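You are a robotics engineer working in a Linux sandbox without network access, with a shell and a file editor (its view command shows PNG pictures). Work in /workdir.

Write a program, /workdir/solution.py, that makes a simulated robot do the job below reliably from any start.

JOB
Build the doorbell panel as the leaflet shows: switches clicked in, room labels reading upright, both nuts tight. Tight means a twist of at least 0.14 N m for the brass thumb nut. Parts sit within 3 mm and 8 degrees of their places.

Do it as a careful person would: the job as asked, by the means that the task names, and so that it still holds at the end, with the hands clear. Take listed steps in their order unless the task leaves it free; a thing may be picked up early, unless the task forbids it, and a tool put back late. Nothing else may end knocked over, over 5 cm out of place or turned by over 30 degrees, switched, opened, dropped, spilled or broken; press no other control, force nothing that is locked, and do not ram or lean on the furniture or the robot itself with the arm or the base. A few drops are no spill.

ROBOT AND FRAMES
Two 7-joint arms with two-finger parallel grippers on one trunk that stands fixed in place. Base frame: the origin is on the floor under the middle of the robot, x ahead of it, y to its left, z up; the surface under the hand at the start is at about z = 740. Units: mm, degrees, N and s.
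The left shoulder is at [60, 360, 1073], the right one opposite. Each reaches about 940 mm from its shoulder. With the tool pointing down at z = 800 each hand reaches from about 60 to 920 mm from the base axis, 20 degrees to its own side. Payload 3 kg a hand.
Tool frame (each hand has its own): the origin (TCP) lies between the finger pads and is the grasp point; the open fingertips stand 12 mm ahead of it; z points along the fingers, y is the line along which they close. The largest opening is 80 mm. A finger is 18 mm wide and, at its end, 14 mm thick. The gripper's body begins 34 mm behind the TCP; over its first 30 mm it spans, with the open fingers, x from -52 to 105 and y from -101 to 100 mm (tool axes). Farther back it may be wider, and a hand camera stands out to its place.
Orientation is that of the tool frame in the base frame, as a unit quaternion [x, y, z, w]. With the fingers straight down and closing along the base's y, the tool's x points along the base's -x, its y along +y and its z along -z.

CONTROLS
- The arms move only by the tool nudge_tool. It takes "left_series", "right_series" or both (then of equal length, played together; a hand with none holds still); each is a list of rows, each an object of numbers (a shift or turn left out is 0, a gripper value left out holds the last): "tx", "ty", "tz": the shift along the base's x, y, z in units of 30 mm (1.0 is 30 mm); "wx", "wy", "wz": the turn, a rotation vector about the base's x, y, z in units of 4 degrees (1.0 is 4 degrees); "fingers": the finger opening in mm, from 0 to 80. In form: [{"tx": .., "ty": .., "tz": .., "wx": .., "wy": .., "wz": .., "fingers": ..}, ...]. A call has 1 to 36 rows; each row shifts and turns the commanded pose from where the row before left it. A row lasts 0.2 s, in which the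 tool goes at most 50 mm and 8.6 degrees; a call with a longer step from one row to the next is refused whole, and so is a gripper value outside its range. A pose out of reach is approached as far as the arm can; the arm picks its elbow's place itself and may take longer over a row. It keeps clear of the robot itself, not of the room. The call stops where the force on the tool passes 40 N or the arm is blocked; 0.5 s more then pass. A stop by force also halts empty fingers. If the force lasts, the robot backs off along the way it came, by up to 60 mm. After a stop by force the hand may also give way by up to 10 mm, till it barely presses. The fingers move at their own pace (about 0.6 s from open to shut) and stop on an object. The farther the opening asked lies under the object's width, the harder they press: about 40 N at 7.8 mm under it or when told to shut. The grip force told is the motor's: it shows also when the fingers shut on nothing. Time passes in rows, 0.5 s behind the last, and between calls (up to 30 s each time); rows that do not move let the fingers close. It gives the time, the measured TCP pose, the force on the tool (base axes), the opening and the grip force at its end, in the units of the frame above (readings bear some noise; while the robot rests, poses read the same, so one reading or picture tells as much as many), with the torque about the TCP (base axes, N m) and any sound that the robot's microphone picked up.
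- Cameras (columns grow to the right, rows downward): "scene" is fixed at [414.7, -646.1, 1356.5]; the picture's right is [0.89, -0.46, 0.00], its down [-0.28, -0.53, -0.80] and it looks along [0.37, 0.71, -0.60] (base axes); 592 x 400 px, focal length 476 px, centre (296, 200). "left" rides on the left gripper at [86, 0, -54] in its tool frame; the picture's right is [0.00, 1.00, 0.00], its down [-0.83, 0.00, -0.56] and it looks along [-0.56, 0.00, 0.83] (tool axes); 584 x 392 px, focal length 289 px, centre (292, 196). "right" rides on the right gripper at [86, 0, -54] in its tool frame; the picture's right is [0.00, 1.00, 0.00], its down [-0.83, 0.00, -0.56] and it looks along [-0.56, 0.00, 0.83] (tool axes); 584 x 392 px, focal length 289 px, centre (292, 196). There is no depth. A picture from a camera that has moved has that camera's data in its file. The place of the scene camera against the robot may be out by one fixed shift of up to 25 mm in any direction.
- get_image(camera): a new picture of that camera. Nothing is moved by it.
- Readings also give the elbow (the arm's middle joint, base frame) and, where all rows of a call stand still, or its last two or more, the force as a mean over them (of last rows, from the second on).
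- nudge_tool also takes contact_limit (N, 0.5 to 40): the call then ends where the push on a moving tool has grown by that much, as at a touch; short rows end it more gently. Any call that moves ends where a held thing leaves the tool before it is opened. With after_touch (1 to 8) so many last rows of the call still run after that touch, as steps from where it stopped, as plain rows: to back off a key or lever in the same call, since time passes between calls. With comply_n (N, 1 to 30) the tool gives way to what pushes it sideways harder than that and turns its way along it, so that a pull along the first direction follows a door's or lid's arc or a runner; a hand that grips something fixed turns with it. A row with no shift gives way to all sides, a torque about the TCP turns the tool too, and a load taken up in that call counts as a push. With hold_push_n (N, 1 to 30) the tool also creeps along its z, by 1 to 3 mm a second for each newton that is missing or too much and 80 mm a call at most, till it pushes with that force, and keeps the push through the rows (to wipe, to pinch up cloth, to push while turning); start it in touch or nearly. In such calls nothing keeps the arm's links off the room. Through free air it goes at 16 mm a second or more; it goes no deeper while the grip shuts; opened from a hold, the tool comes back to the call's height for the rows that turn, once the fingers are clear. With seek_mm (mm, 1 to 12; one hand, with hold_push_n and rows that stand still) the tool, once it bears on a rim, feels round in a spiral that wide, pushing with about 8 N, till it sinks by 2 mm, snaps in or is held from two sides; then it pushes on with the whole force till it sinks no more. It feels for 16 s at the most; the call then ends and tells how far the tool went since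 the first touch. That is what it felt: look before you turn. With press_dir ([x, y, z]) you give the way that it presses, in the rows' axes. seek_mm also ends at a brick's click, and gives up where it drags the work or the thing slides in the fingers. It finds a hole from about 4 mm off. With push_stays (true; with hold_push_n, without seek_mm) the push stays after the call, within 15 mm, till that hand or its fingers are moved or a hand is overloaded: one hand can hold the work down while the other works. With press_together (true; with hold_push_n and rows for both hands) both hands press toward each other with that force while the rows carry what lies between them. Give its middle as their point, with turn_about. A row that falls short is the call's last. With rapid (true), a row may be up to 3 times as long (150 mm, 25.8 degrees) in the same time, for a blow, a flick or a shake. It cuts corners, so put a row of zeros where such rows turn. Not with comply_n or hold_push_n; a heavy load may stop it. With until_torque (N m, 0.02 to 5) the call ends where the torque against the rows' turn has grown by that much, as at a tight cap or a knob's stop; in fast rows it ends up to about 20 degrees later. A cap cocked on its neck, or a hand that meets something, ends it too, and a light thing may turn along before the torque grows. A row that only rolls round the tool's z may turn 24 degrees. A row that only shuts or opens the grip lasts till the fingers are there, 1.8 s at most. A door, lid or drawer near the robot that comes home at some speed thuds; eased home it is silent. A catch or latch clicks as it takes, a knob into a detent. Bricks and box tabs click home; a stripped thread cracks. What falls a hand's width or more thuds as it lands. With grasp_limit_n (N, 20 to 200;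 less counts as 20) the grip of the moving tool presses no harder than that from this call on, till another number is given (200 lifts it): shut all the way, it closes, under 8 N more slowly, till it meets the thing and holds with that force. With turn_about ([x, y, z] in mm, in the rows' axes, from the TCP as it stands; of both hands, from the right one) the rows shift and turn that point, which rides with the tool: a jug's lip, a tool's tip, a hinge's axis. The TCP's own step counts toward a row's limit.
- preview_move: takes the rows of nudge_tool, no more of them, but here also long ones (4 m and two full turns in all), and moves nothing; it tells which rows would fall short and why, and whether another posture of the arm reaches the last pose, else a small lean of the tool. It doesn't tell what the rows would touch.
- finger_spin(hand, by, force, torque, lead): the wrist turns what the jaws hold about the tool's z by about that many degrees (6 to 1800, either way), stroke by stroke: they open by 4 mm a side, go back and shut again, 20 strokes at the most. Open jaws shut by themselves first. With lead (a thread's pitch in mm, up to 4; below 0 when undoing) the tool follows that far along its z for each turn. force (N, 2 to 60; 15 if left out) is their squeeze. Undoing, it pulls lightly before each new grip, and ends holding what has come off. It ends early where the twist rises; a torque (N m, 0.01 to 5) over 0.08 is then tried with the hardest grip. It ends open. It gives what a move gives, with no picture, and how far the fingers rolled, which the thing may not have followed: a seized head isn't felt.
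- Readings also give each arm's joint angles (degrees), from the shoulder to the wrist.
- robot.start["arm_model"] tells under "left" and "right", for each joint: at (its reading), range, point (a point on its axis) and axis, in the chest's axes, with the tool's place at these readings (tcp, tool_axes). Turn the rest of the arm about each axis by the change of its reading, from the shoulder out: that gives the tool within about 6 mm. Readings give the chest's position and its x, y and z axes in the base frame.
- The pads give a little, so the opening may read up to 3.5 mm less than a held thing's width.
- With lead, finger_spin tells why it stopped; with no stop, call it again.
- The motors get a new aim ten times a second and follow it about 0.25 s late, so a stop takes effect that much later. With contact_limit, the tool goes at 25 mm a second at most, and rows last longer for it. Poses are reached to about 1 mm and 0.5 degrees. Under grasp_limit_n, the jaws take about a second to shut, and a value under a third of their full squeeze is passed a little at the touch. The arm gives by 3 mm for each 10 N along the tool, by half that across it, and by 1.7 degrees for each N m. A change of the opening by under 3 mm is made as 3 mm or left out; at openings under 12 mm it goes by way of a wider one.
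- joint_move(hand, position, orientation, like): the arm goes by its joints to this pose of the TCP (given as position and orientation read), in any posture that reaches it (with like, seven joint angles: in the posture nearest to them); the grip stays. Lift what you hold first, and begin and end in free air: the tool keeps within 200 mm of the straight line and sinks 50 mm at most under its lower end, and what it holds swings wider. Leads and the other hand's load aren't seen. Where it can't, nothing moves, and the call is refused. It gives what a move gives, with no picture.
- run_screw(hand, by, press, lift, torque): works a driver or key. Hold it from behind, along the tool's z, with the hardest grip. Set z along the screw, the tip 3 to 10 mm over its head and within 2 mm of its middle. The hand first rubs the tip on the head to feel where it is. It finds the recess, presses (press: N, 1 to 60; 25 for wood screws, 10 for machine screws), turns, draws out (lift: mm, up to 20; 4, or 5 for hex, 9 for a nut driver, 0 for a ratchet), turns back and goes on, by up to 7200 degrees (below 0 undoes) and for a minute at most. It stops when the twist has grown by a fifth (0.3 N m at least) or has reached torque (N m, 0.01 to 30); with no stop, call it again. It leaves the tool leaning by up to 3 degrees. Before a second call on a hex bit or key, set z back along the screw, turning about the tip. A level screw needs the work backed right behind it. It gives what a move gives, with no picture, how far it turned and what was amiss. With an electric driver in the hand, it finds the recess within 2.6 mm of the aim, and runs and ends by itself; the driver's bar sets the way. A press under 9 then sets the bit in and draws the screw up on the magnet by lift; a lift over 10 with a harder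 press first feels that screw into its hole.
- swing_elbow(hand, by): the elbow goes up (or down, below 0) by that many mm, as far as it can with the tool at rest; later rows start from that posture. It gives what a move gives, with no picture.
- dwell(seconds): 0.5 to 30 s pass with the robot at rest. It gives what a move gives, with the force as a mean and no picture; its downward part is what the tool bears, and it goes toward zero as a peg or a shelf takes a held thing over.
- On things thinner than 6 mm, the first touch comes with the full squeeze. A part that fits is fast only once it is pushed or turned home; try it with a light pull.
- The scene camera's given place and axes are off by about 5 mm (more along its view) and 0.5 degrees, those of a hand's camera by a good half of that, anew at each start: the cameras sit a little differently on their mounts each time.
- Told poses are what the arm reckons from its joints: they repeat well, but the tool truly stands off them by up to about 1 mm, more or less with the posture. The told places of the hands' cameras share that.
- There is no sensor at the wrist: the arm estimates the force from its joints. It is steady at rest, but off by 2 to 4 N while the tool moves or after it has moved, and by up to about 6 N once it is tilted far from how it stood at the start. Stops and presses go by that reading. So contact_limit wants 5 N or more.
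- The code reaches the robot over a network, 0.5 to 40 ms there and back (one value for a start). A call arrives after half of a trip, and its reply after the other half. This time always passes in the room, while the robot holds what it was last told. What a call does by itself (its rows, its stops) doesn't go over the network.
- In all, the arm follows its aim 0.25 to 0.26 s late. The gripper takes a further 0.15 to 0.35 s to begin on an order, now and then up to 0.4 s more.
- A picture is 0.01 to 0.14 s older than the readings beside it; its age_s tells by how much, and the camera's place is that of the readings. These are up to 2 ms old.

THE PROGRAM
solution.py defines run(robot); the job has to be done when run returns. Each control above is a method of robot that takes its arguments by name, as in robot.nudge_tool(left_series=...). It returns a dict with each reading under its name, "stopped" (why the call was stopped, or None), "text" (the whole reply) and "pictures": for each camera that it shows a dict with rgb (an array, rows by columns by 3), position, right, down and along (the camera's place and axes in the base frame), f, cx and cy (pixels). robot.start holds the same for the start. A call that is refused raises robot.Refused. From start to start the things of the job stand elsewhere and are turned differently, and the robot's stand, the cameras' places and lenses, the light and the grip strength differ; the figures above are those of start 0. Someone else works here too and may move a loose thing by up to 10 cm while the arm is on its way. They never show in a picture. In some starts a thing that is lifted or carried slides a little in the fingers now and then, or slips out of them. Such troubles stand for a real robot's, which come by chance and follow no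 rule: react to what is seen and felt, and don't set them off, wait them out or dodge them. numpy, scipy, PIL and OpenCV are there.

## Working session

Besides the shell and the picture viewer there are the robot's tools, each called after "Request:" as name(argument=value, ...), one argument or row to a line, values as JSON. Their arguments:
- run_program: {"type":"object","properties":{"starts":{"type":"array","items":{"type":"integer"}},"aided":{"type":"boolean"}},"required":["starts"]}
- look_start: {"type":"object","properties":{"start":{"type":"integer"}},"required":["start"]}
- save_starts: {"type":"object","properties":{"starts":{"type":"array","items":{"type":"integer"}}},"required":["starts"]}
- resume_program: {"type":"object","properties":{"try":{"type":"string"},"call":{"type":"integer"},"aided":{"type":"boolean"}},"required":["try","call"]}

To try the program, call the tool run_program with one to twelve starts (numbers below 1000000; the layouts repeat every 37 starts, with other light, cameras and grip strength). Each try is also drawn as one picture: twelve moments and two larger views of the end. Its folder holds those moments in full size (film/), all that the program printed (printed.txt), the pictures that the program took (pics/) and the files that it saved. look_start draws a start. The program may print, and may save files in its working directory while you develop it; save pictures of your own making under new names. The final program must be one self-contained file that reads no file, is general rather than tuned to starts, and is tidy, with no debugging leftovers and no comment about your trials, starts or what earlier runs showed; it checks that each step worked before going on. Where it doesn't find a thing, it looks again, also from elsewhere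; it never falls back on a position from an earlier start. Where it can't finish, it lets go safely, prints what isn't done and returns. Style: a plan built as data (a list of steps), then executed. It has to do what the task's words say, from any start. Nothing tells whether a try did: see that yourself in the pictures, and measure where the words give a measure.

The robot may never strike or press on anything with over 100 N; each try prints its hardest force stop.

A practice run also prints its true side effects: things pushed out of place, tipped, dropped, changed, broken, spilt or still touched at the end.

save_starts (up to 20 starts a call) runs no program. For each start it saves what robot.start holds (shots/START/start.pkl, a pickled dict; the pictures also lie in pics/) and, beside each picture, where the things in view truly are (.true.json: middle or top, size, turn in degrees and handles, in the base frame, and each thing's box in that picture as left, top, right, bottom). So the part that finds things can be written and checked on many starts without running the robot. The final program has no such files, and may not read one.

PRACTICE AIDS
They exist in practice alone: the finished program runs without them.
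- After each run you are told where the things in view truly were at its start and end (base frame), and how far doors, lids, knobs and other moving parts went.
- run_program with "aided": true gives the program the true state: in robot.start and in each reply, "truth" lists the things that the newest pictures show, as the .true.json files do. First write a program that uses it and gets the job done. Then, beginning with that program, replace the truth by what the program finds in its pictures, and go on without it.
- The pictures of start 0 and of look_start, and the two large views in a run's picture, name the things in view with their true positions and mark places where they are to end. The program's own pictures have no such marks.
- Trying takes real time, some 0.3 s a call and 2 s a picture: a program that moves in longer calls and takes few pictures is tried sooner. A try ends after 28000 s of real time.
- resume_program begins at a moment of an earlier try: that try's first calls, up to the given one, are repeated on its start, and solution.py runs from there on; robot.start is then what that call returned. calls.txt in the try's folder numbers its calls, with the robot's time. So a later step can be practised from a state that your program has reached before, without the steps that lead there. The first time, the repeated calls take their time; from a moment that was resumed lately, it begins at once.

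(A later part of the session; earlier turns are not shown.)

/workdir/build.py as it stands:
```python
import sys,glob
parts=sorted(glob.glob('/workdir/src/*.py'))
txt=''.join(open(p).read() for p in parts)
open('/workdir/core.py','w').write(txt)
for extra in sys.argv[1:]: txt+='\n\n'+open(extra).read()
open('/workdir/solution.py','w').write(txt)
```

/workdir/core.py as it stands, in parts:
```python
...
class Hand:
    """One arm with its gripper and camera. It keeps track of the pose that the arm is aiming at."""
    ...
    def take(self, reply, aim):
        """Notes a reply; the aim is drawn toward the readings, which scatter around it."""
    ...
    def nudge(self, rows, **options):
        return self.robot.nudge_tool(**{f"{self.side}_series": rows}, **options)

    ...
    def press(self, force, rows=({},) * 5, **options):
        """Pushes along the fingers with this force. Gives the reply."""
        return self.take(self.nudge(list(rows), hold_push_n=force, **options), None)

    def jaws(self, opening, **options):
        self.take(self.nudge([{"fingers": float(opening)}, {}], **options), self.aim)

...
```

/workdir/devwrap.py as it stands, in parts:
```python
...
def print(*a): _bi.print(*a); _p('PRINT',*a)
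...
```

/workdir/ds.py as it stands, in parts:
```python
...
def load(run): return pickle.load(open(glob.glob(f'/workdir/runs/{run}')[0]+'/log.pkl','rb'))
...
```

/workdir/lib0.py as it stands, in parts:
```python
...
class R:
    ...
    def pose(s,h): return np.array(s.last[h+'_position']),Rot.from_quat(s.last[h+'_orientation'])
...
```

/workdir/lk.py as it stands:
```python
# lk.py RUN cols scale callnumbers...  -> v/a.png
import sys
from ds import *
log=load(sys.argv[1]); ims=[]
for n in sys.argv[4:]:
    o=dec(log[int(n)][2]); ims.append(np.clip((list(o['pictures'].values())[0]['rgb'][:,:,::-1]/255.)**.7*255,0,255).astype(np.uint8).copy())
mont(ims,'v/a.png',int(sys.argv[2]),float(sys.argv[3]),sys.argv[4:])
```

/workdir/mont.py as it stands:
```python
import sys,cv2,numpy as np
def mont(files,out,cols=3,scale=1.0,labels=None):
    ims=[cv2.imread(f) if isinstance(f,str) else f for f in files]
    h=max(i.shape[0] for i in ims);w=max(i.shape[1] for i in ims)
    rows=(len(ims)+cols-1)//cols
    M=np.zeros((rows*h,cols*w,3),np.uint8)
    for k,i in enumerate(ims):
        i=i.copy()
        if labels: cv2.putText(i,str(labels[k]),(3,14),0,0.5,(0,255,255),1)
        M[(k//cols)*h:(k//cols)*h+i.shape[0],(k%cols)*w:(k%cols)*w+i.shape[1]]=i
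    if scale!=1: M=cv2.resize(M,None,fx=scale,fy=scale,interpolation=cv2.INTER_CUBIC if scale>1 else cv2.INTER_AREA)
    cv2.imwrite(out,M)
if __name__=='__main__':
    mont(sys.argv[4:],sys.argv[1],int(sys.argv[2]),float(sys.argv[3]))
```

```bash
cd /workdir && awk '/> align/{f=1} f' runs/015_start7/trace.txt | head -105 | cut -c1-230 | grep -v "^> choose\|^< choose\|look$\|notice"
```

```text
> align (45.60 0.00 21.00 0.00 0.00)
   #26 t49.5 nudge l [669.0, 161.8, 789.2] F[1.9, 0.9, -2.9] w21.2 g38.7  
   #27 t51.6 nudge l [696.8, 24.1, 789.0] F[0.7, -0.1, -2.4] w21.2 g39.4  
   #28 t52.4 nudge l [697.1, 23.6, 788.2] F[2.5, -0.4, -1.0] w21.2 g39.2  
> inspect_load View
< inspect_load  True
     inspect_load q0.61 sh0.98 (669.77 161.17 744.12 0.28 0.00) held(-0.29 -0.01 17.43 0.10 0.23)
     plate (651.82 23.19 740.06 0.93 0.00) q0.84 sh0.98
   #30 t53.2 nudge l [697.2, 23.5, 789.4] F[3.3, -2.4, -0.6] w21.2 g38.9  
   #31 t54.0 nudge l [697.2, 23.6, 786.4] F[1.4, 0.0, 2.3] w21.2 g38.8  
< align  (697.05 23.94 778.49 1.03 0.23)
   #32 t55.3 nudge l [697.6, 23.6, 780.3] F[1.7, 0.6, 0.7] w21.2 g38.9 {'contact_limit': 6} 
   #33 t56.8 nudge l [697.7, 23.6, 779.8] F[-6.3, 5.8, 14.5] w21.2 g38.7 {'hold_push_n': 14} 
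   #34 t58.4 nudge l [697.3, 23.7, 779.6] F[-12.0, 8.9, 25.7] w21.2 g38.8 {'hold_push_n': 26} 
   #35 nudge_tool REFUSED 38 is not a number from 1 to 30
< mount RAISED Refused('38 is not a number from 1 to 30')
PRINT click in switch 1: 38 is not a number from 1 to 30
> recover
> set_down (800.00 90.00 740.00 1.16 0.00)
   #36 t59.6 nudge l [696.7, 24.0, 796.9] F[2.5, -1.3, -2.1] w21.2 g39.3  
   #37 t61.5 nudge l [799.9, 90.1, 813.6] F[1.3, 0.2, -0.5] w21.2 g39.8  
   #38 t63.1 nudge l [799.9, 89.7, 762.9] F[0.3, 0.3, -0.8] w21.2 g38.9  
   #39 t64.5 nudge l [799.8, 89.9, 757.8] F[2.7, 0.4, 1.8] w21.2 g38.4 {'contact_limit': 5} 
> let_go
   #40 t65.7 nudge l [799.9, 89.2, 757.1] F[2.9, -1.0, 0.6] w33.8 g0.2  
   #41 t66.8 nudge l [799.8, 90.4, 788.8] F[1.5, 0.9, -0.5] w34.2 g0.1  
> mount switch 45.60 21.00 function
> look_at switch(800.13 89.89 740.00 0.59 0.00) left(800.09 93.89 757.50 -89.41 0.00) o44 c6.0
   #42 t67.7 nudge l [800.2, 89.8, 835.0] F[1.8, 0.9, -1.4] w34.2 g0.0  
   #43 t70.9 nudge l [799.9, 93.1, 818.5] F[0.5, -0.6, -1.6] w60.1 g0.2  
< look_at  switch(800.22 89.67 739.95 89.69 0.00)
> grasp switch(800.22 89.67 739.95 89.69 0.00) left(800.24 93.67 757.45 -90.31 0.00) o44 c6.0
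   #45 t74.5 nudge l [799.9, 92.9, 781.3] F[2.0, -1.8, 0.3] w44.3 g0.0  
   #47 t76.1 nudge l [800.8, 93.2, 757.4] F[2.5, 0.9, -1.2] w44.3 g0.1 {'contact_limit': 8} 
   #48 t77.6 nudge l [800.8, 93.2, 757.7] F[2.5, 0.8, -1.1] w21.2 g38.9 {'grasp_limit_n': 200} 
< grasp  True
     grasp q0.51 sh0.99 (800.48 89.71 740.02 89.74 0.00) held(-3.50 0.00 17.68 0.00 0.16)
> align (45.60 0.00 21.00 0.00 0.00)
   #49 t78.8 nudge l [800.5, 93.0, 788.8] F[2.0, -0.5, -2.4] w21.2 g38.7  
   #50 t82.0 nudge l [694.2, 22.4, 789.9] F[2.0, 0.7, -1.2] w21.2 g39.5  
   #51 t82.7 nudge l [694.1, 23.3, 788.5] F[1.4, -0.6, -1.1] w21.2 g38.5  
> inspect_load View
< inspect_load  True
     inspect_load q0.51 sh0.96 (800.48 89.71 740.02 89.74 0.00) held(-3.24 -0.03 17.16 0.06 0.16)
     plate (652.03 23.12 740.02 0.93 0.00) q0.81 sh0.96
   #53 t83.6 nudge l [694.1, 23.3, 788.6] F[1.4, -0.8, -1.2] w21.2 g39.2  
   #54 t84.3 nudge l [694.1, 23.3, 788.6] F[1.2, 0.2, -2.2] w21.2 g39.1  
   #55 t85.0 nudge l [694.5, 23.1, 785.7] F[1.5, 1.0, -1.9] w21.2 g38.5  
< align  (694.38 23.78 778.18 0.99 0.16)
   #56 t86.5 nudge l [694.2, 23.4, 781.3] F[2.3, 1.6, -0.1] w21.2 g38.3 {'contact_limit': 6} stopped in row 4 (left hand): the force on the tool changed by as much as was asked
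   #57 t103.7 nudge l [696.9, 30.0, 779.6] F[-3.1, -2.9, 8.2] w21.2 g39.2 {'hold_push_n': 14, 'seek_mm': 2.5} the left tool went since the first touch: [2.4, 6.5, -0.1]
   #58 t105.2 nudge l [696.7, 30.0, 778.6] F[-13.0, 0.3, 25.8] w21.2 g39.2 {'hold_push_n': 26} heard: snap
> let_go
   #59 t107.4 nudge l [697.1, 30.1, 778.6] F[1.0, -2.5, -0.4] w34.2 g0.1  
   #60 t108.5 nudge l [697.4, 32.6, 796.8] F[1.3, 0.5, -2.0] w34.2 g0.0  
> confirm left switch (45.60 0.00 21.00 0.00 0.00)
     plate (655.09 29.42 740.04 0.56 0.00) q0.79 sh0.94
   #62 t110.2 nudge l [701.0, 29.3, 859.8] F[1.5, 0.1, -2.9] w79.9 g0.0  
< confirm RAISED Setback('the switch is not seen in its place')
< mount RAISED Setback('the switch is not seen in its place')
PRINT click in switch 1: the switch is not seen in its place
> recover
> mount switch 45.60 21.00 function
> look_at switch(702.89 29.32 757.20 0.99 0.00) left(702.89 29.32 778.70 0.99 0.00) o44 c10.0
   #64 t114.7 nudge l [703.1, 29.7, 824.1] F[0.1, -0.8, -1.0] w60.1 g0.0  
> look_at switch(669.70 219.38 743.82 0.27 0.00) left(669.70 219.38 761.32 0.27 0.00) o44 c0.0
   #66 t117.7 nudge l [702.6, 29.7, 834.1] F[2.1, -1.0, -1.6] w60.1 g0.1  
   #67 t119.7 nudge l [670.2, 219.2, 818.2] F[0.9, 1.5, 1.6] w60.1 g0.1  
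< look_at  switch(669.60 220.14 744.02 0.28 0.00)
> grasp switch(669.60 220.14 744.02 0.28 0.00) left(669.60 220.14 761.52 0.28 0.00) o44 c0.0
   #69 t122.5 nudge l [668.9, 219.9, 785.4] F[2.2, 0.8, -2.7] w43.9 g0.1  
   #71 t124.1 nudge l [669.5, 220.4, 761.8] F[0.9, 1.2, -0.1] w43.9 g0.1 {'contact_limit': 8} 
   #72 t125.4 nudge l [669.5, 220.3, 761.6] F[0.9, 1.2, -0.1] w21.2 g38.9 {'grasp_limit_n': 200} 
< grasp  True
     grasp q0.62 sh0.98 (669.39 220.60 744.08 0.36 0.00) held(0.11 0.00 17.52 0.00 0.00)
> align (45.60 0.00 21.00 0.00 0.00)
   #73 t126.5 nudge l [669.0, 220.4, 789.2] F[3.2, -0.5, -2.5] w21.2 g38.8  
   #74 t129.1 nudge l [701.1, 30.5, 790.9] F[0.8, 5.3, 2.6] w20.9 g39.0  
   #75 t129.8 nudge l [701.0, 30.5, 790.7] F[1.8, 3.7, 2.5] w20.9 g39.0  
> inspect_load View
< inspect_load  True
```

```bash
cd /workdir && python3 - <<'E'
from ds import *
log=load('015_start7')
for n in(34,36,58,59,60):
    print(n,{k:(v if 'series' not in k else [{a:round(b,3) for a,b in r.items() if abs(b)>1e-3} for r in v]) for k,v in log[n][1].items()}); print('   ',[l[:110] for l in log[n][2]['text'].split('\n') if not l.startswith(('right','chest'))])
print(log[60][2].keys())
E
python3 lk.py 015_start7 3 0.9 61 63 76
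```

```text
34 {'left_series': [{}, {}, {}, {}, {}], 'hold_push_n': 26}
    ['clock: 58.4', 'left_position: [697.3, 23.7, 779.6]', 'left_orientation: [-0.011, 1.0, 0.0, 0.003]', 'left_ft_force: [-12.0, 8.9, 25.7]', 'left_mean force: [-11.3, 8.52, 24.08]', 'left_wrist_torque: [0.03, 0.18, -0.08]', 'left_gripper_width: 21.2', 'left_grip_force: 38.8', 'left_joint angles: [24.9, 53.0, 3.7, 81.9, -4.4, 45.1, 31.4]', 'left_elbow: [331.9, 227.9, 1196.8]', "left joints allow a turn about the tool's z of: [260.0, -110.0]"]
36 {'left_series': [{'tz': 0.361}, {'tz': 0.361}, {'tz': 0.361}]}
    ['clock: 59.6', 'left_position: [696.7, 24.0, 796.9]', 'left_orientation: [-0.011, 1.0, 0.0, 0.001]', 'left_ft_force: [2.5, -1.3, -2.1]', 'left_wrist_torque: [0.05, 0.3, -0.05]', 'left_gripper_width: 21.2', 'left_grip_force: 39.3', 'left_joint angles: [24.8, 50.8, 3.8, 82.9, -4.2, 46.3, 31.3]', 'left_elbow: [326.9, 231.0, 1209.0]', "left joints allow a turn about the tool's z of: [260.0, -110.0]"]
58 {'left_series': [{}, {}, {}, {}, {}], 'hold_push_n': 26}
    ['clock: 105.2', 'left_position: [696.7, 30.0, 778.6]', 'left_orientation: [-0.005, 1.0, -0.001, 0.001]', 'left_ft_force: [-13.0, 0.3, 25.8]', 'left_mean force: [-11.38, 0.8, 22.7]', 'left_wrist_torque: [0.24, 0.31, -0.12]', 'left_gripper_width: 21.2', 'left_grip_force: 39.2', 'left_joint angles: [26.4, 52.5, 1.2, 82.9, -1.2, 44.5, 28.5]', 'left_elbow: [329.1, 225.0, 1200.1]', "left joints allow a turn about the tool's z of: [260.0, -110.0]", 'heard: snap']
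59 {'left_series': [{'fingers': 34.0}, {}]}
    ['clock: 107.4', 'left_position: [697.1, 30.1, 778.6]', 'left_orientation: [-0.004, 1.0, -0.001, 0.001]', 'left_ft_force: [1.0, -2.5, -0.4]', 'left_mean force: [0.97, -2.53, -0.33]', 'left_wrist_torque: [0.26, 0.1, -0.09]', 'left_gripper_width: 34.2', 'left_grip_force: 0.1', 'left_joint angles: [26.4, 52.4, 1.2, 83.0, -1.2, 44.4, 28.6]', 'left_elbow: [327.8, 225.1, 1201.0]', "left joints allow a turn about the tool's z of: [260.0, -110.0]"]
60 {'left_series': [{'tz': 0.356}, {'tz': 0.356}, {'tz': 0.356}]}
    ['clock: 108.5', 'left_position: [697.4, 32.6, 796.8]', 'left_orientation: [-0.004, 1.0, -0.001, 0.001]', 'left_ft_force: [1.3, 0.5, -2.0]', 'left_wrist_torque: [-0.02, 0.03, -0.01]', 'left_gripper_width: 34.2', 'left_grip_force: 0.0', 'left_joint angles: [26.2, 50.1, 1.2, 84.2, -1.2, 45.6, 28.4]', 'left_elbow: [324.0, 228.1, 1213.1]', "left joints allow a turn about the tool's z of: [260.0, -110.0]"]
dict_keys(['stopped', 'text', 'clock', 'left_position', 'left_orientation', 'left_ft_force', 'left_wrist_torque', 'left_gripper_width', 'left_grip_force', 'left_joint angles', 'left_elbow', 'right_position', 'right_orientation', 'right_ft_force', 'right_wrist_torque', 'right_gripper_width', 'right_grip_force', 'right_joint angles', 'right_elbow', "left joints allow a turn about the tool's z of", 'chest position', 'chest axes', 'truth', 'pictures'])
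```

View /workdir/v/a.png

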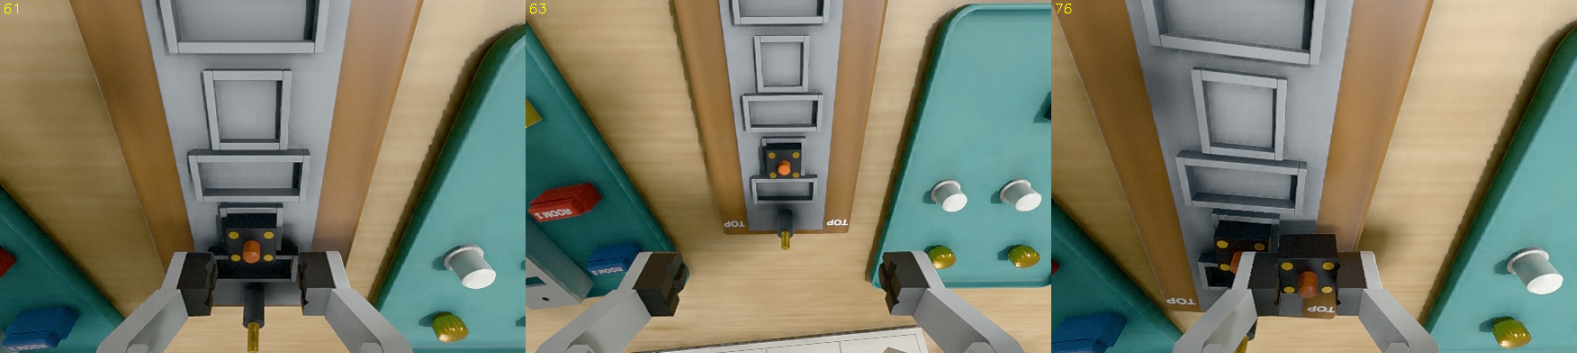

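```bash
cd /workdir && cat > exp5.py <<'E'
def run(robot):
    L=Hand(robot,'left')
    for f in(10,14,18,22,26,30):
        try: r=L.press(f,comply_n=2)
        except robot.Refused as e: print('ref',e); r=L.press(f)
        print(f,r['left_position'],r['left_ft_force'],r['clock'],r['text'].split('\n')[-1][:80],r['stopped'])
        if 'snap' in r['text']: break
    L.jaws(34); print(L.pose[:3,3])
    for k in range(3): L.take(L.nudge([{'tz':10/30}]),None); print(L.pose[:3,3],L.reply['left_ft_force'])
E
python3 build.py exp5.py
```

```text
(no output)
```

Request:
resume_program(
  try="015_start7",
  call=32,
)

```text
start 7: the program ran to its end; ended at 65 s after 8 calls; force stops 0; side effects: none; picture: runs/016_start7/film.png
truly, at the start (base frame, mm): bell back plate middle [761.0, 35.0, 768.0], turned -85.0 degrees; bell button middle [718.0, 298.0, 753.0], turned 1.0 degrees; red room label middle [746.0, -142.0, 756.0], turned -79.0 degrees; bell button middle [745.0, 220.0, 753.0], turned 90.0 degrees; yellow room label middle [677.0, -156.0, 756.0], turned -79.0 degrees; bell button middle [745.0, 162.0, 753.0], turned 90.0 degrees; blue room label middle [815.0, -129.0, 756.0], turned -79.0 degrees; bell cover middle [762.0, -227.0, 756.0], turned -79.0 degrees; bell switch middle [723.0, 385.0, 750.0], turned 73.0 degrees; bell switch middle [670.0, 220.0, 754.0], turned -90.0 degrees; bell switch middle [670.0, 162.0, 754.0], turned -90.0 degrees; brass thumb nut middle [820.0, 260.0, 752.0], turned 90.0 degrees; brass thumb nut middle [820.0, 180.0, 752.0], turned 90.0 degrees; teal cover tray middle [755.0, -191.0, 746.0], turned -79.0 degrees; teal switch tray middle [745.0, 220.0, 746.0], turned -90.0 degrees
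truly, at the end (base frame, mm): bell back plate middle [652.0, 24.0, 768.0], turned -89.0 degrees; bell button middle [718.0, 298.0, 753.0], turned 1.0 degrees; red room label middle [746.0, -142.0, 756.0], turned -79.0 degrees; bell button middle [745.0, 220.0, 753.0], turned 90.0 degrees; yellow room label middle [677.0, -156.0, 756.0], turned -79.0 degrees; bell button middle [745.0, 162.0, 753.0], turned 90.0 degrees; blue room label middle [815.0, -129.0, 756.0], turned -79.0 degrees; bell cover middle [762.0, -227.0, 756.0], turned -79.0 degrees; bell switch middle [723.0, 385.0, 750.0], turned 73.0 degrees; bell switch middle [670.0, 220.0, 754.0], turned -90.0 degrees; bell switch middle [698.0, 25.0, 771.0], turned -89.0 degrees; brass thumb nut middle [820.0, 260.0, 752.0], turned 90.0 degrees; brass thumb nut middle [820.0, 180.0, 752.0], turned 90.0 degrees; teal switch tray middle [745.0, 220.0, 746.0], turned -90.0 degrees; teal cover tray middle [755.0, -191.0, 746.0], turned -79.0 degrees; doorbell leaflet middle [1104.0, 20.0, 873.0], turned -80.0 degrees
10 [697.5, 23.7, 780.0] [-0.7, 1.9, 9.7] 56.8 chest axes: [[1.0, 0.0, 0.0003], [0.0, 1.0, 0.0], [-0.0003, 0.0, 1.0]] None
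14 [697.4, 23.7, 780.0] [0.6, 2.1, 12.6] 58.4 chest axes: [[1.0, 0.0, 0.0003], [0.0, 1.0, 0.0], [-0.0003, 0.0, 1.0]] None
18 [697.1, 23.9, 779.8] [1.7, 0.7, 17.3] 59.9 chest axes: [[1.0, 0.0, 0.0004], [0.0, 1.0, 0.0], [-0.0004, 0.0, 1.0]] None
22 [696.9, 24.0, 778.8] [-0.8, 0.4, 20.2] 61.4 heard: snap None
[697.8  24.3 778.3]
[694.8  25.8 775.7] [3.3, 1.1, -1.2]
[694.3  25.7 785.8] [1.8, 0.3, -0.7]
[694.3  25.5 795.3] [2.8, 0.2, -2.3]
```

```bash
cd /workdir && ls && wc -l src/*.py && cat build.py devwrap.py
```

```text
build.py
bundle.py
col.py
core.py
dev.py
devwrap.py
ds.py
ds6.py
exp1.py
exp2.py
exp3.py
exp4.py
exp5.py
f2.py
f3.py
f4.py
fit0.py
fitplate.py
g1.pkl
g2.pkl
g3.pkl
lib0.py
lk.py
mont.py
o1
o2
pics
r1.pkl
r2.pkl
runs
shots
solution.py
src
st2.py
start0
stats.py
t1.py
t10.py
t11.py
t12.py
t13.py
t14.py
t2.py
t3.py
t4.py
t5.py
t6.py
t7.py
t8.py
t9.py
trace.txt
v
vw.py
  211 src/a_geometry.py
  152 src/b_fitting.py
  211 src/c_seeing.py
  127 src/d_arm.py
  151 src/e_bench.py
  116 src/f_grips.py
  393 src/g_skills.py
   53 src/h_plan.py
 1414 total
import sys,glob
parts=sorted(glob.glob('/workdir/src/*.py'))
txt=''.join(open(p).read() for p in parts)
open('/workdir/core.py','w').write(txt)
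for extra in sys.argv[1:]: txt+='\n\n'+open(extra).read()
open('/workdir/solution.py','w').write(txt)
import pickle as _pk, builtins as _bi
_tf=open('trace.txt','w')
def _p(*a): _bi.print(*a,file=_tf,flush=True)
def print(*a): _bi.print(*a); _p('PRINT',*a)
def _show(T): return '('+' '.join(f'{v:.2f}' for v in np.r_[T[:3,3],heading(T),lean(T)])+')'
def _fmt(v):
    if isinstance(v,np.ndarray): return _show(v) if v.shape==(4,4) else str(np.round(v,2).tolist()) if v.size<9 else '[..]'
    if isinstance(v,(float,np.floating)): return f'{v:.2f}'
    if isinstance(v,(tuple,list)): return '['+', '.join(map(_fmt,v[:8]))+']'
    for a in('name','side'):
        if hasattr(v,a): return getattr(v,a)+(_show(v.pose) if a=='name' and hasattr(v,'pose') else '')
    if hasattr(v,'kind') and hasattr(v,'pose'): return v.kind.name+_show(v.pose)
    if isinstance(v,Grip): return f'{v.hand.side}{_show(v.tool)} o{v.opening:.0f} c{v.cost:.1f}'+('' if v.spot is None else ' via'+_show(v.spot))
    if type(v).__name__=='Shape': return [k for k,s in globals().items() if s is v][:1][0] if any(s is v for s in globals().values()) else 'shape'
    return str(v) if isinstance(v,(int,str,bool,np.bool_,type(None))) else type(v).__name__
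def _trace(f,name,args=True):
    def g(*a,**k):
        if args is True: _p('>',name,*[_fmt(x) for x in a[1:]])
        try: r=f(*a,**k)
        except Exception as e: _p('<',name,'RAISED',repr(e)); raise
        if r is not None or args is not True: _p('<',name,_fmt(a[1]) if args=='one' else '',_fmt(r))
        return r
    return g
for _c in('Builder',):
    if _c in globals():
        for _n,_f in list(vars(globals()[_c]).items()):
            if callable(_f) and not _n.startswith('_') and _n not in('park','travel','check_hold','carry','find','view_from','look_from_above','fetch'): setattr(globals()[_c],_n,_trace(_f,_n))
match=_trace(match,'   match','one') if False else match
def _after(f,name,show):
    def g(*a,**k):
        r=f(*a,**k); _p('    ',name,show(a,r)); return r
    return g
Bench.notice=_after(Bench.notice,'notice',lambda a,r:' '.join(f'{t.kind.name[:3]}{np.round(t.pose[:3,3]).astype(int).tolist()}q{t.quality:.2f}' for t in a[0].loose).replace(', ',','))
Bench.follow_plate=_after(Bench.follow_plate,'plate',lambda a,r:_show(a[0].plate)+f' q{_last[0].quality:.2f} sh{_sh[0]:.2f}')
_f=fit; _sh=[0]
def fit(*a,**k): r=_f(*a,**k); _sh[0]=r[1]; return r
_j=judged; _last=[None]
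def judged(*a,**k): _last[0]=_j(*a,**k); return _last[0]
for _n in('inspect_load','confirm','grasp'): setattr(Builder,_n,_after(getattr(Builder,_n),_n,lambda a,r:f'q{_last[0].quality:.2f} sh{_sh[0]:.2f} '+_show(_last[0].pose)+(' held'+_show(a[0].load.held) if a[0].load else ' rel'+_show(inverse(a[0].bench.plate)@_last[0].pose))))
PLAN=[Step(s.name,getattr(Builder,s.action.__name__ if s.action.__name__!='g' else s.action.n),s.arguments) for s in PLAN]
class _Rec:
    def __init__(s,robot):
        s.r=robot; s.start=robot.start; s.Refused=robot.Refused; s.log=[('start',{},s.strip(robot.start))]; s.n=0
    def strip(s,o):
        o=dict(o); o['pictures']={k:{a:(cv2.imencode('.png',b,[16,1])[1].tobytes() if a=='rgb' else b) for a,b in v.items()} for k,v in o.get('pictures',{}).items()}; return o
    def __getattr__(s,name):
        def call(**kw):
            s.n+=1
            try: o=getattr(s.r,name)(**kw)
            except s.r.Refused as e:
                _p(f'   #{s.n} {name} REFUSED {e}'); s.log.append((name,kw,str(e))); raise
            s.log.append((name,kw,s.strip(o)))
            if name=='preview_move': _p(f'   #{s.n} preview',o['text'][:300])
            elif name=='get_image': _p(f'   #{s.n} look')
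            else:
                h=kw.get('hand') or ('left' if 'left_series' in kw else 'right' if 'right_series' in kw else getattr(s,'h','left')); s.h=h
                opt={k:v for k,v in kw.items() if 'series' not in k and k!='hand'}
                std=('left_','right_','chest','clock','left joints','right joints')
                extra=[l.replace('; the commanded pose','|').split('|')[0] for l in o['text'].split('\n') if not l.startswith(std)]
                _p(f"   #{s.n} t{o['clock']} {name[:5]} {h[0]} {o[h+'_position']} F{o[h+'_ft_force']} w{o[h+'_gripper_width']} g{o[h+'_grip_force']}",opt or '',' | '.join(extra)[:300])
            return o
        return call
    def save(s): _pk.dump(s.log,open('log.pkl','wb'))
_run=run
def run(robot):
    r=_Rec(robot)
    try: _run(r)
    finally: r.save()
```

```bash
cd /workdir && cat src/a_geometry.py src/b_fitting.py
```

```text
from copy import copy
from dataclasses import dataclass
from functools import lru_cache
from itertools import product

import cv2
import numpy as np
from scipy.spatial.transform import Rotation

TABLE = 740.0       # height of the table top
TRAY_FLOOR = 4.0    # a tray's floor above the table


# ---------------------------------------------------------------- poses

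def frame(x=0.0, y=0.0, z=0.0, yaw=0.0):
    """Upright pose as a 4 x 4 matrix."""
    c, s = np.cos(np.radians(yaw)), np.sin(np.radians(yaw))
    return np.array([[c, -s, 0, x], [s, c, 0, y], [0, 0, 1, z], [0, 0, 0, 1.0]])


def turned(degrees):
    """Pure rotation by a rotation vector."""
    pose = np.eye(4)
    pose[:3, :3] = Rotation.from_rotvec(degrees, degrees=True).as_matrix()
    return pose


def turn_of(matrix):
    return Rotation.from_matrix(matrix[:3, :3]).as_rotvec(degrees=True)


def shifted(pose, x=0.0, y=0.0, z=0.0):
    return frame(x, y, z) @ pose


def stepped(pose, step):
    """The pose shifted by step[:3] and turned about its own origin by step[3:], in base axes."""
    new = turned(step[3:]) @ pose
    new[:3, 3] = pose[:3, 3] + step[:3]
    return new


def step_between(start, end):
    return np.r_[end[:3, 3] - start[:3, 3], turn_of(end[:3, :3] @ start[:3, :3].T)]


def apply(pose, points):
    return np.asarray(points, float) @ pose[:3, :3].T + pose[:3, 3]


def inverse(pose):
    return np.linalg.inv(pose)


def heading(pose):
    """Turn about the vertical, of a thing or of the tool, taken from its y axis."""
    return np.degrees(np.arctan2(-pose[0, 1], pose[1, 1]))


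def lean(pose):
    return np.degrees(np.arccos(min(1.0, abs(pose[2, 2]))))


def spun(pose, degrees):
    """The pose turned about the vertical through its origin."""
    return stepped(pose, [0, 0, 0, 0, 0, degrees])


def levelled(pose):
    return frame(*pose[:3, 3], heading(pose))


def wrap(angle, period=360.0):
    return (angle + period / 2) % period - period / 2


def apart(a, b):
    """Level distance between two poses."""
    return float(np.hypot(*(a[:2, 3] - b[:2, 3])))


# ---------------------------------------------------------------- shapes
# An edge sample is a point, its tangent and a sign: +1 where the inside of an
# outline is brighter, -1 where it is darker, 0 where either may be so.

def line(a, b, count, sign=0):
    a, b = np.array(a, float), np.array(b, float)
    points = a + (b - a) * np.linspace(0.12, 0.88, count)[:, None]
    return np.c_[points, np.tile((b - a) / np.linalg.norm(b - a), (count, 1)), np.full(count, sign)]


def rectangle(x, length, width, z, spacing, sign=0):
    corners = [(x + i * length / 2, j * width / 2, z) for i, j in ((-1, -1), (1, -1), (1, 1), (-1, 1))]
    return np.vstack([line(corners[k], corners[(k + 1) % 4],
                           max(3, int((width if k % 2 else length) / spacing)), sign) for k in range(4)])


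def circle(x, y, radius, z, count, sign=0):
    a = np.arange(count) * 2 * np.pi / count
    return np.c_[x + radius * np.cos(a), y + radius * np.sin(a), np.full(count, z),
                 -np.sin(a), np.cos(a), np.zeros(count), np.full(count, sign)]


def patch(xs, ys, z, spacing):
    """Points that cover a level rectangle."""
    ticks = [np.linspace(low, high, int((high - low) / spacing) + 2) for low, high in (xs, ys)]
    return np.array([(x, y, z) for x in ticks[0] for y in ticks[1]])


def uprights(length, width, low, high, count):
    return np.vstack([line((i * length / 2, j * width / 2, low), (i * length / 2, j * width / 2, high), count)
                      for i in (-1, 1) for j in (-1, 1)])


class Shape:
    """Edges to look for, and the solids that hide edges.

    A box is (x, y, length, width, low, high), a round (x, radius, low, high)."""

    def __init__(self, edges, boxes=(), rounds=()):
        self.edges, self.boxes, self.rounds = np.vstack(edges), boxes, rounds
        self.hulls = [np.array(list(product((x - length / 2, x + length / 2), (y - width / 2, y + width / 2), levels)))
                      for x, y, length, width, *levels in boxes]
        self.hulls += [np.vstack([circle(x, 0, radius, z, 12)[:, :3] for z in levels]) for x, radius, *levels in rounds]
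        self.corners = np.vstack(self.hulls)

    def outline(self, eye):
        """All edge samples for an eye, the sides of the rounds included."""
        edges = [self.edges]
        for x, radius, low, high in self.rounds:
            toward = np.arctan2(eye[1], eye[0] - x)
            spread = np.arccos(min(1.0, radius / (np.hypot(eye[0] - x, eye[1]) + 1e-6)))
            for a in (toward - spread, toward + spread):
                u, v = x + radius * np.cos(a), radius * np.sin(a)
                edges.append(line((u, v, low), (u, v, high), max(2, int((high - low) / 2))))
        return np.vstack(edges)

    def hides(self, points, eye, margin=-0.08):
        """Which points have one of the solids, grown by the margin, between them and the eye."""
        ray = eye - points
        ray[np.abs(ray) < 1e-6] = 1e-6
        hidden = np.zeros(len(points), bool)
        for x, y, length, width, low, high in self.boxes:
            a = (np.array([x - length / 2, y - width / 2, low]) - margin - points) / ray
            b = (np.array([x + length / 2, y + width / 2, high]) + margin - points) / ray
            hidden |= np.maximum(a, b).min(1) > np.maximum(np.minimum(a, b).max(1), 0)
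        for x, radius, low, high in self.rounds:
            q = points[:, :2] - [x, 0]
            aa, bb = (ray[:, :2] ** 2).sum(1), (q * ray[:, :2]).sum(1)
            root = np.sqrt(np.maximum(bb ** 2 - aa * ((q ** 2).sum(1) - (radius + margin) ** 2), 0))
            a, b = (low - margin - points[:, 2]) / ray[:, 2], (high + margin - points[:, 2]) / ray[:, 2]
            enter = np.maximum((-bb - root) / aa, np.minimum(a, b))
            hidden |= np.minimum((root - bb) / aa, np.maximum(a, b)) > np.maximum(enter, 0)
        return hidden


# Each thing has its origin in the middle of its foot; x points to the panel's top.
SWITCH_X = (45.6, -12.6, -70.8)     # sockets along the back plate, from its top end
LABEL_X = (72.7, 14.5, -43.7)
STUD_X = (100.3, -100.3)
WOOD, DECK = 17.0, 21.0             # heights of the back plate's board and of its grey face
SWITCH_RIM, LABEL_RIM, POST_TOP, STUD_TOP = 24.8, 26.8, 41.5, 55.0


def plate_shape():
    edges, boxes, rounds = [rectangle(0, 237.0, 61.8, DECK, 6)], [], []
    sockets = [(x, 22.7, 22.7, SWITCH_RIM) for x in SWITCH_X] + [(x, 16.7, 40.6, LABEL_RIM) for x in LABEL_X]
    for x, length, width, rim in sockets:
        wall = 3.0
        edges += [rectangle(x, length, width, rim, 3.5, -1),
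                  rectangle(x, length + 2 * wall, width + 2 * wall, rim, 4, 1)]
        for s in (-1, 1):
            boxes += [(x + s * (length + wall) / 2, 0, wall, width + 2 * wall, DECK, rim),
                      (x, s * (width + wall) / 2, length + 2 * wall, wall, DECK, rim)]
    for x in STUD_X:
        edges.append(circle(x, 0, 5.85, POST_TOP, 12))
        rounds += [(x, 5.85, DECK, POST_TOP), (x, 2.7, POST_TOP, STUD_TOP)]
    return Shape(edges, boxes + [(0, 0, 256, 110, 0, WOOD), (0, 0, 237, 61.8, WOOD, DECK)], rounds)


def finger_shape(opening):
    """Both fingers in the tool frame, with the edges of their black pads."""
    edges, boxes = [], []
    for s in (-1, 1):
        y = s * opening / 2
        edges += [line((x, y + s * 2.5, z), (x, y + s * 6.5, z), 6) for x, z in ((9.5, 8.6), (-7.15, -6.45))]
        edges.append(line((9.5, y + s * 9.07, 8.6), (9.5, y + s * 9.23, -6.15), 12))
        boxes += [(0.3, y + s * 7.2, 18.4, 14.4, -6.4, 8.8), (0.3, y + s * 19, 21, 22, -40, -6.1)]
    return Shape(edges, boxes)


PLATE = plate_shape()
TRAY = Shape([rectangle(0, 260, 200, 12, 10, 1)], [(0, 0, 258, 198, 0, TRAY_FLOOR)]
             + [(s * 127.5, 0, 4.8, 199.8, 0, 12) for s in (-1, 1)]
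             + [(0, s * 97.5, 259.8, 4.8, 0, 12) for s in (-1, 1)])
SWITCH = Shape([rectangle(0, 22, 22, 12.7, 3), rectangle(0, 22, 22, 1.4, 4), uprights(22, 22, 1, 12.7, 4),
                circle(0, 0, 3.6, 19, 16), circle(0, 0, 3.6, 12.7, 12)]
               + [circle(i * 7.5, j * 7.5, 2.1, 13.4, 8, 1) for i in (-1, 1) for j in (-1, 1)],
               [(0, 0, 22, 22, 0, 12.7)], [(0, 3.6, 12.7, 19)])
BUTTON = Shape([circle(0, 0, 9.15, 15.8, 32), circle(0, 0, 11.75, 1.8, 32), circle(0, 0, 9.15, 1.8, 24)],
               rounds=[(0, 9.15, 1.8, 15.8), (0, 11.75, 0, 1.8)])
NUT = Shape([circle(0, 0, 11.1, 13.6, 36), circle(0, 0, 11.1, 4.6, 36)], rounds=[(0, 11.1, 4.6, 13.6)])
LABEL = Shape([rectangle(0, 16.1, 40, 18.2, 3), rectangle(0, 16.1, 40, 1.4, 3), uprights(16.1, 40, 1, 18.2, 6),
               rectangle(0, 12.9, 34.9, 23.8, 2.5), uprights(12.9, 34.9, 18.2, 23.8, 3)],
              [(0, 0, 16.1, 40, 0, 18.2), (0, 0, 12.9, 34.9, 0, 23.8)])
COVER = Shape([rectangle(0, 230.4, 56.4, 24.4, 5)]
              + [circle(x, 0, 9.55, 24.4, 20, -1) for x in SWITCH_X]
              + [rectangle(x, 13.6, 36.2, 24.4, 3.5, -1) for x in LABEL_X]
              + [circle(x, 0, 3.05, 24.4, 10, -1) for x in STUD_X],
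              [(0, 0, 230.4, 56.4, 0, 24.4)])


# ---------------------------------------------------------------- pictures and model fitting

def colours(rgb):
    """Redness and blueness against green, and brightness, all as logarithms."""
    red, green, blue = np.moveaxis(np.log(rgb.astype(np.float32) + 4), -1, 0)
    return red - green, blue - green, np.maximum(np.maximum(red, green), blue)


class View:
    """A hand camera's picture, with the camera's and the tool's pose."""

    def __init__(self, picture, tool, mount, opening):
        self.rgb = picture["rgb"]
        self.focal = picture["f"]
        self.centre = np.array([picture["cx"], picture["cy"]]) - 0.5
        self.tool, self.opening = tool, opening
        self.camera = tool @ mount
        self.eye = self.camera[:3, 3]
        self.fingers = (finger_shape(opening), tool)
        self.tone = cv2.GaussianBlur(np.sqrt(self.rgb.astype(np.float32) + 4), (0, 0), 0.6)
        self.tints = {}

    def tinted(self, tint):
        """How much each pixel has of a colour."""
        if tint not in self.tints:
            self.tints[tint] = tint(*colours(cv2.GaussianBlur(self.rgb, (0, 0), 0.6))).astype(np.float32)
        return self.tints[tint]

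    def reduced(self, tint):
        """The same view with no edges but those of one colour."""
        view = copy(self)
        view.tone = np.dstack([5 * self.tinted(tint)] * 3)
        return view

    def project(self, points):
        local = (np.asarray(points, float) - self.eye) @ self.camera[:3, :3]
        return local[..., :2] / np.maximum(local[..., 2:], 1.0) * self.focal + self.centre

    def on_level(self, pixels, z):
        """Where the rays through these pixels meet the height z."""
        flat = (np.asarray(pixels, float) - self.centre) / self.focal
        rays = np.concatenate([flat, np.ones_like(flat[..., :1])], -1) @ self.camera[:3, :3].T
        return self.eye + rays * ((z - self.eye[2]) / np.minimum(rays[..., 2:], -1e-3))

    def contains(self, pixels, border=4):
        size = np.array(self.rgb.shape[1::-1])
        return ((pixels > border) & (pixels < size - 1 - border)).all(-1)

    def sees(self, points, others=(), margin=1.0):
        """Which points are in the picture and hidden neither by the fingers nor by the others."""
        seen = self.contains(self.project(points))
        for shape, pose in (self.fingers, *others):
            back = inverse(pose)
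            seen &= ~shape.hides(apply(back, points), apply(back, self.eye), margin)
        return seen

    def edges(self, shape, pose, others=()):
        """The shape's visible edge samples: points, pixels, pixel normals and signs."""
        eye = apply(inverse(pose), self.eye)
        samples = shape.outline(eye)
        samples = samples[~shape.hides(samples[:, :3], eye)]
        points = apply(pose, samples[:, :3])
        if pose is not self.tool and others is not None:
            seen = self.sees(points, others)
            samples, points = samples[seen], points[seen]
        pixels = self.project(points)
        along = self.project(points + 0.1 * samples[:, 3:6] @ pose[:3, :3].T) - pixels
        along /= np.linalg.norm(along, axis=1, keepdims=True) + 1e-9
        return points, pixels, np.c_[along[:, 1], -along[:, 0]], samples[:, 6]


def sample(image, pixels):
    """The image's values at an array of pixels (rows by columns by 2)."""
    pixels = np.clip(pixels, -1e4, 1e4).astype(np.float32)
    return cv2.remap(image, pixels[..., 0], pixels[..., 1], cv2.INTER_LINEAR, borderMode=cv2.BORDER_REPLICATE)


def contrast(step, signs):
    """Strength of an edge from the change of colour across it."""
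    return np.where(signs == 0, np.linalg.norm(step, axis=-1) / 1.7, step.mean(-1) * signs)


def nearest_edges(view, pixels, normals, signs, reach):
    """How far along its normal each sample finds an edge in the picture, and how strong that is."""
    offsets = np.arange(-reach - 1, reach + 1.1, 0.25)
    across = pixels[:, None] + offsets[:, None] * normals[:, None]
    along = np.c_[-normals[:, 1], normals[:, 0]][:, None]
    profile = sum(sample(view.tone, across + k * along) for k in (-1, 0, 1)) / 3
    strength = contrast(profile[:, 6:] - profile[:, :-6], signs[:, None])
    left, middle, right = strength[:, :-2], strength[:, 1:-1], strength[:, 2:]
    offsets = offsets[4:-4]
    peaks = np.sqrt(np.maximum(middle, 0)) * (middle >= left) * (middle > right)
    best = (peaks * np.exp(-(offsets / reach) ** 2)).argmax(1)
    rows = np.arange(len(best))
    a, b, c = left[rows, best], middle[rows, best], right[rows, best]
    finer = np.clip(0.125 * (a - c) / np.minimum(a - 2 * b + c, -1e-6), -0.25, 0.25)
    return offsets[best] + finer, peaks[rows, best] ** 2


def fit(views, shape, pose, spread, others=(), reaches=(4, 3, 2, 1.5, 1.5), prior=None):
    """Draws the shape's pose onto the edges in the pictures.

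    spread is how far the pose may be off the prior: mm along and degrees about its own axes.
    Gives the pose and the share of the visible samples that lie on an edge."""
    prior = pose if prior is None else prior
    axes = np.kron(np.eye(2), prior[:3, :3])
    stiffness = axes / np.square(spread) @ axes.T
    share = 0.0
    for reach in reaches:
        slopes, gaps, weights = [], [], []
        for view in views:
            points, pixels, normals, signs = view.edges(shape, pose, others)
            if len(points) < 8:
                continue
            gap, strength = nearest_edges(view, pixels, normals, signs, reach)
            pull = np.stack([((view.project(points + 0.01 * axis) - pixels) * normals).sum(1) / 0.01
                             for axis in np.eye(3)], 1)
            slopes.append(np.c_[pull, np.radians(np.cross(points - pose[:3, 3], pull))])
            gaps.append(gap)
            weights.append(np.clip((strength - 0.12) / 0.5, 0, 1))
        if not slopes:
            return pose, 0.0
        slope, gap, weight = np.vstack(slopes), np.concatenate(gaps), np.concatenate(weights)
        off, step, scale = step_between(prior, pose), np.zeros(6), max(0.5, reach / 3)
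        for _ in range(8):
            w = weight / (1 + ((gap - slope @ step) / scale) ** 2)
            step = np.linalg.solve((slope.T * w) @ slope + stiffness, (slope.T * w) @ gap - stiffness @ off)
        pose = stepped(pose, step)
        share = float(np.mean((np.abs(gap - slope @ step) < 1.0) & (weight > 0.1)))
    return pose, share


def search(view, shape, pose, radius, spacing, turns=(0,), others=()):
    """The best of a grid of level shifts and turns of the pose, and its mean edge strength."""
    blur = max(0.5, 0.4 * spacing * view.focal / np.linalg.norm(pose[:3, 3] - view.eye))
    tone = cv2.GaussianBlur(view.tone, (0, 0), blur)
    ticks = np.arange(-radius, radius + 1e-6, spacing)
    shifts = np.array([(x, y, 0) for x in ticks for y in ticks])
    best = (pose, 0.0)
    for turn in turns:
        trial = spun(pose, turn)
        points, _, normals, signs = view.edges(shape, trial, others)
        if len(points) < 8:
            continue
        pixels, across = view.project(points + shifts[:, None]), normals * (0.5 + blur)
        strength = contrast(sample(tone, pixels + across) - sample(tone, pixels - across), signs)
        scores = np.tanh(strength / 1.5).mean(1)
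        if scores.max() > best[1]:
            best = (shifted(trial, *shifts[scores.argmax()]), float(scores.max()))
    return best
```

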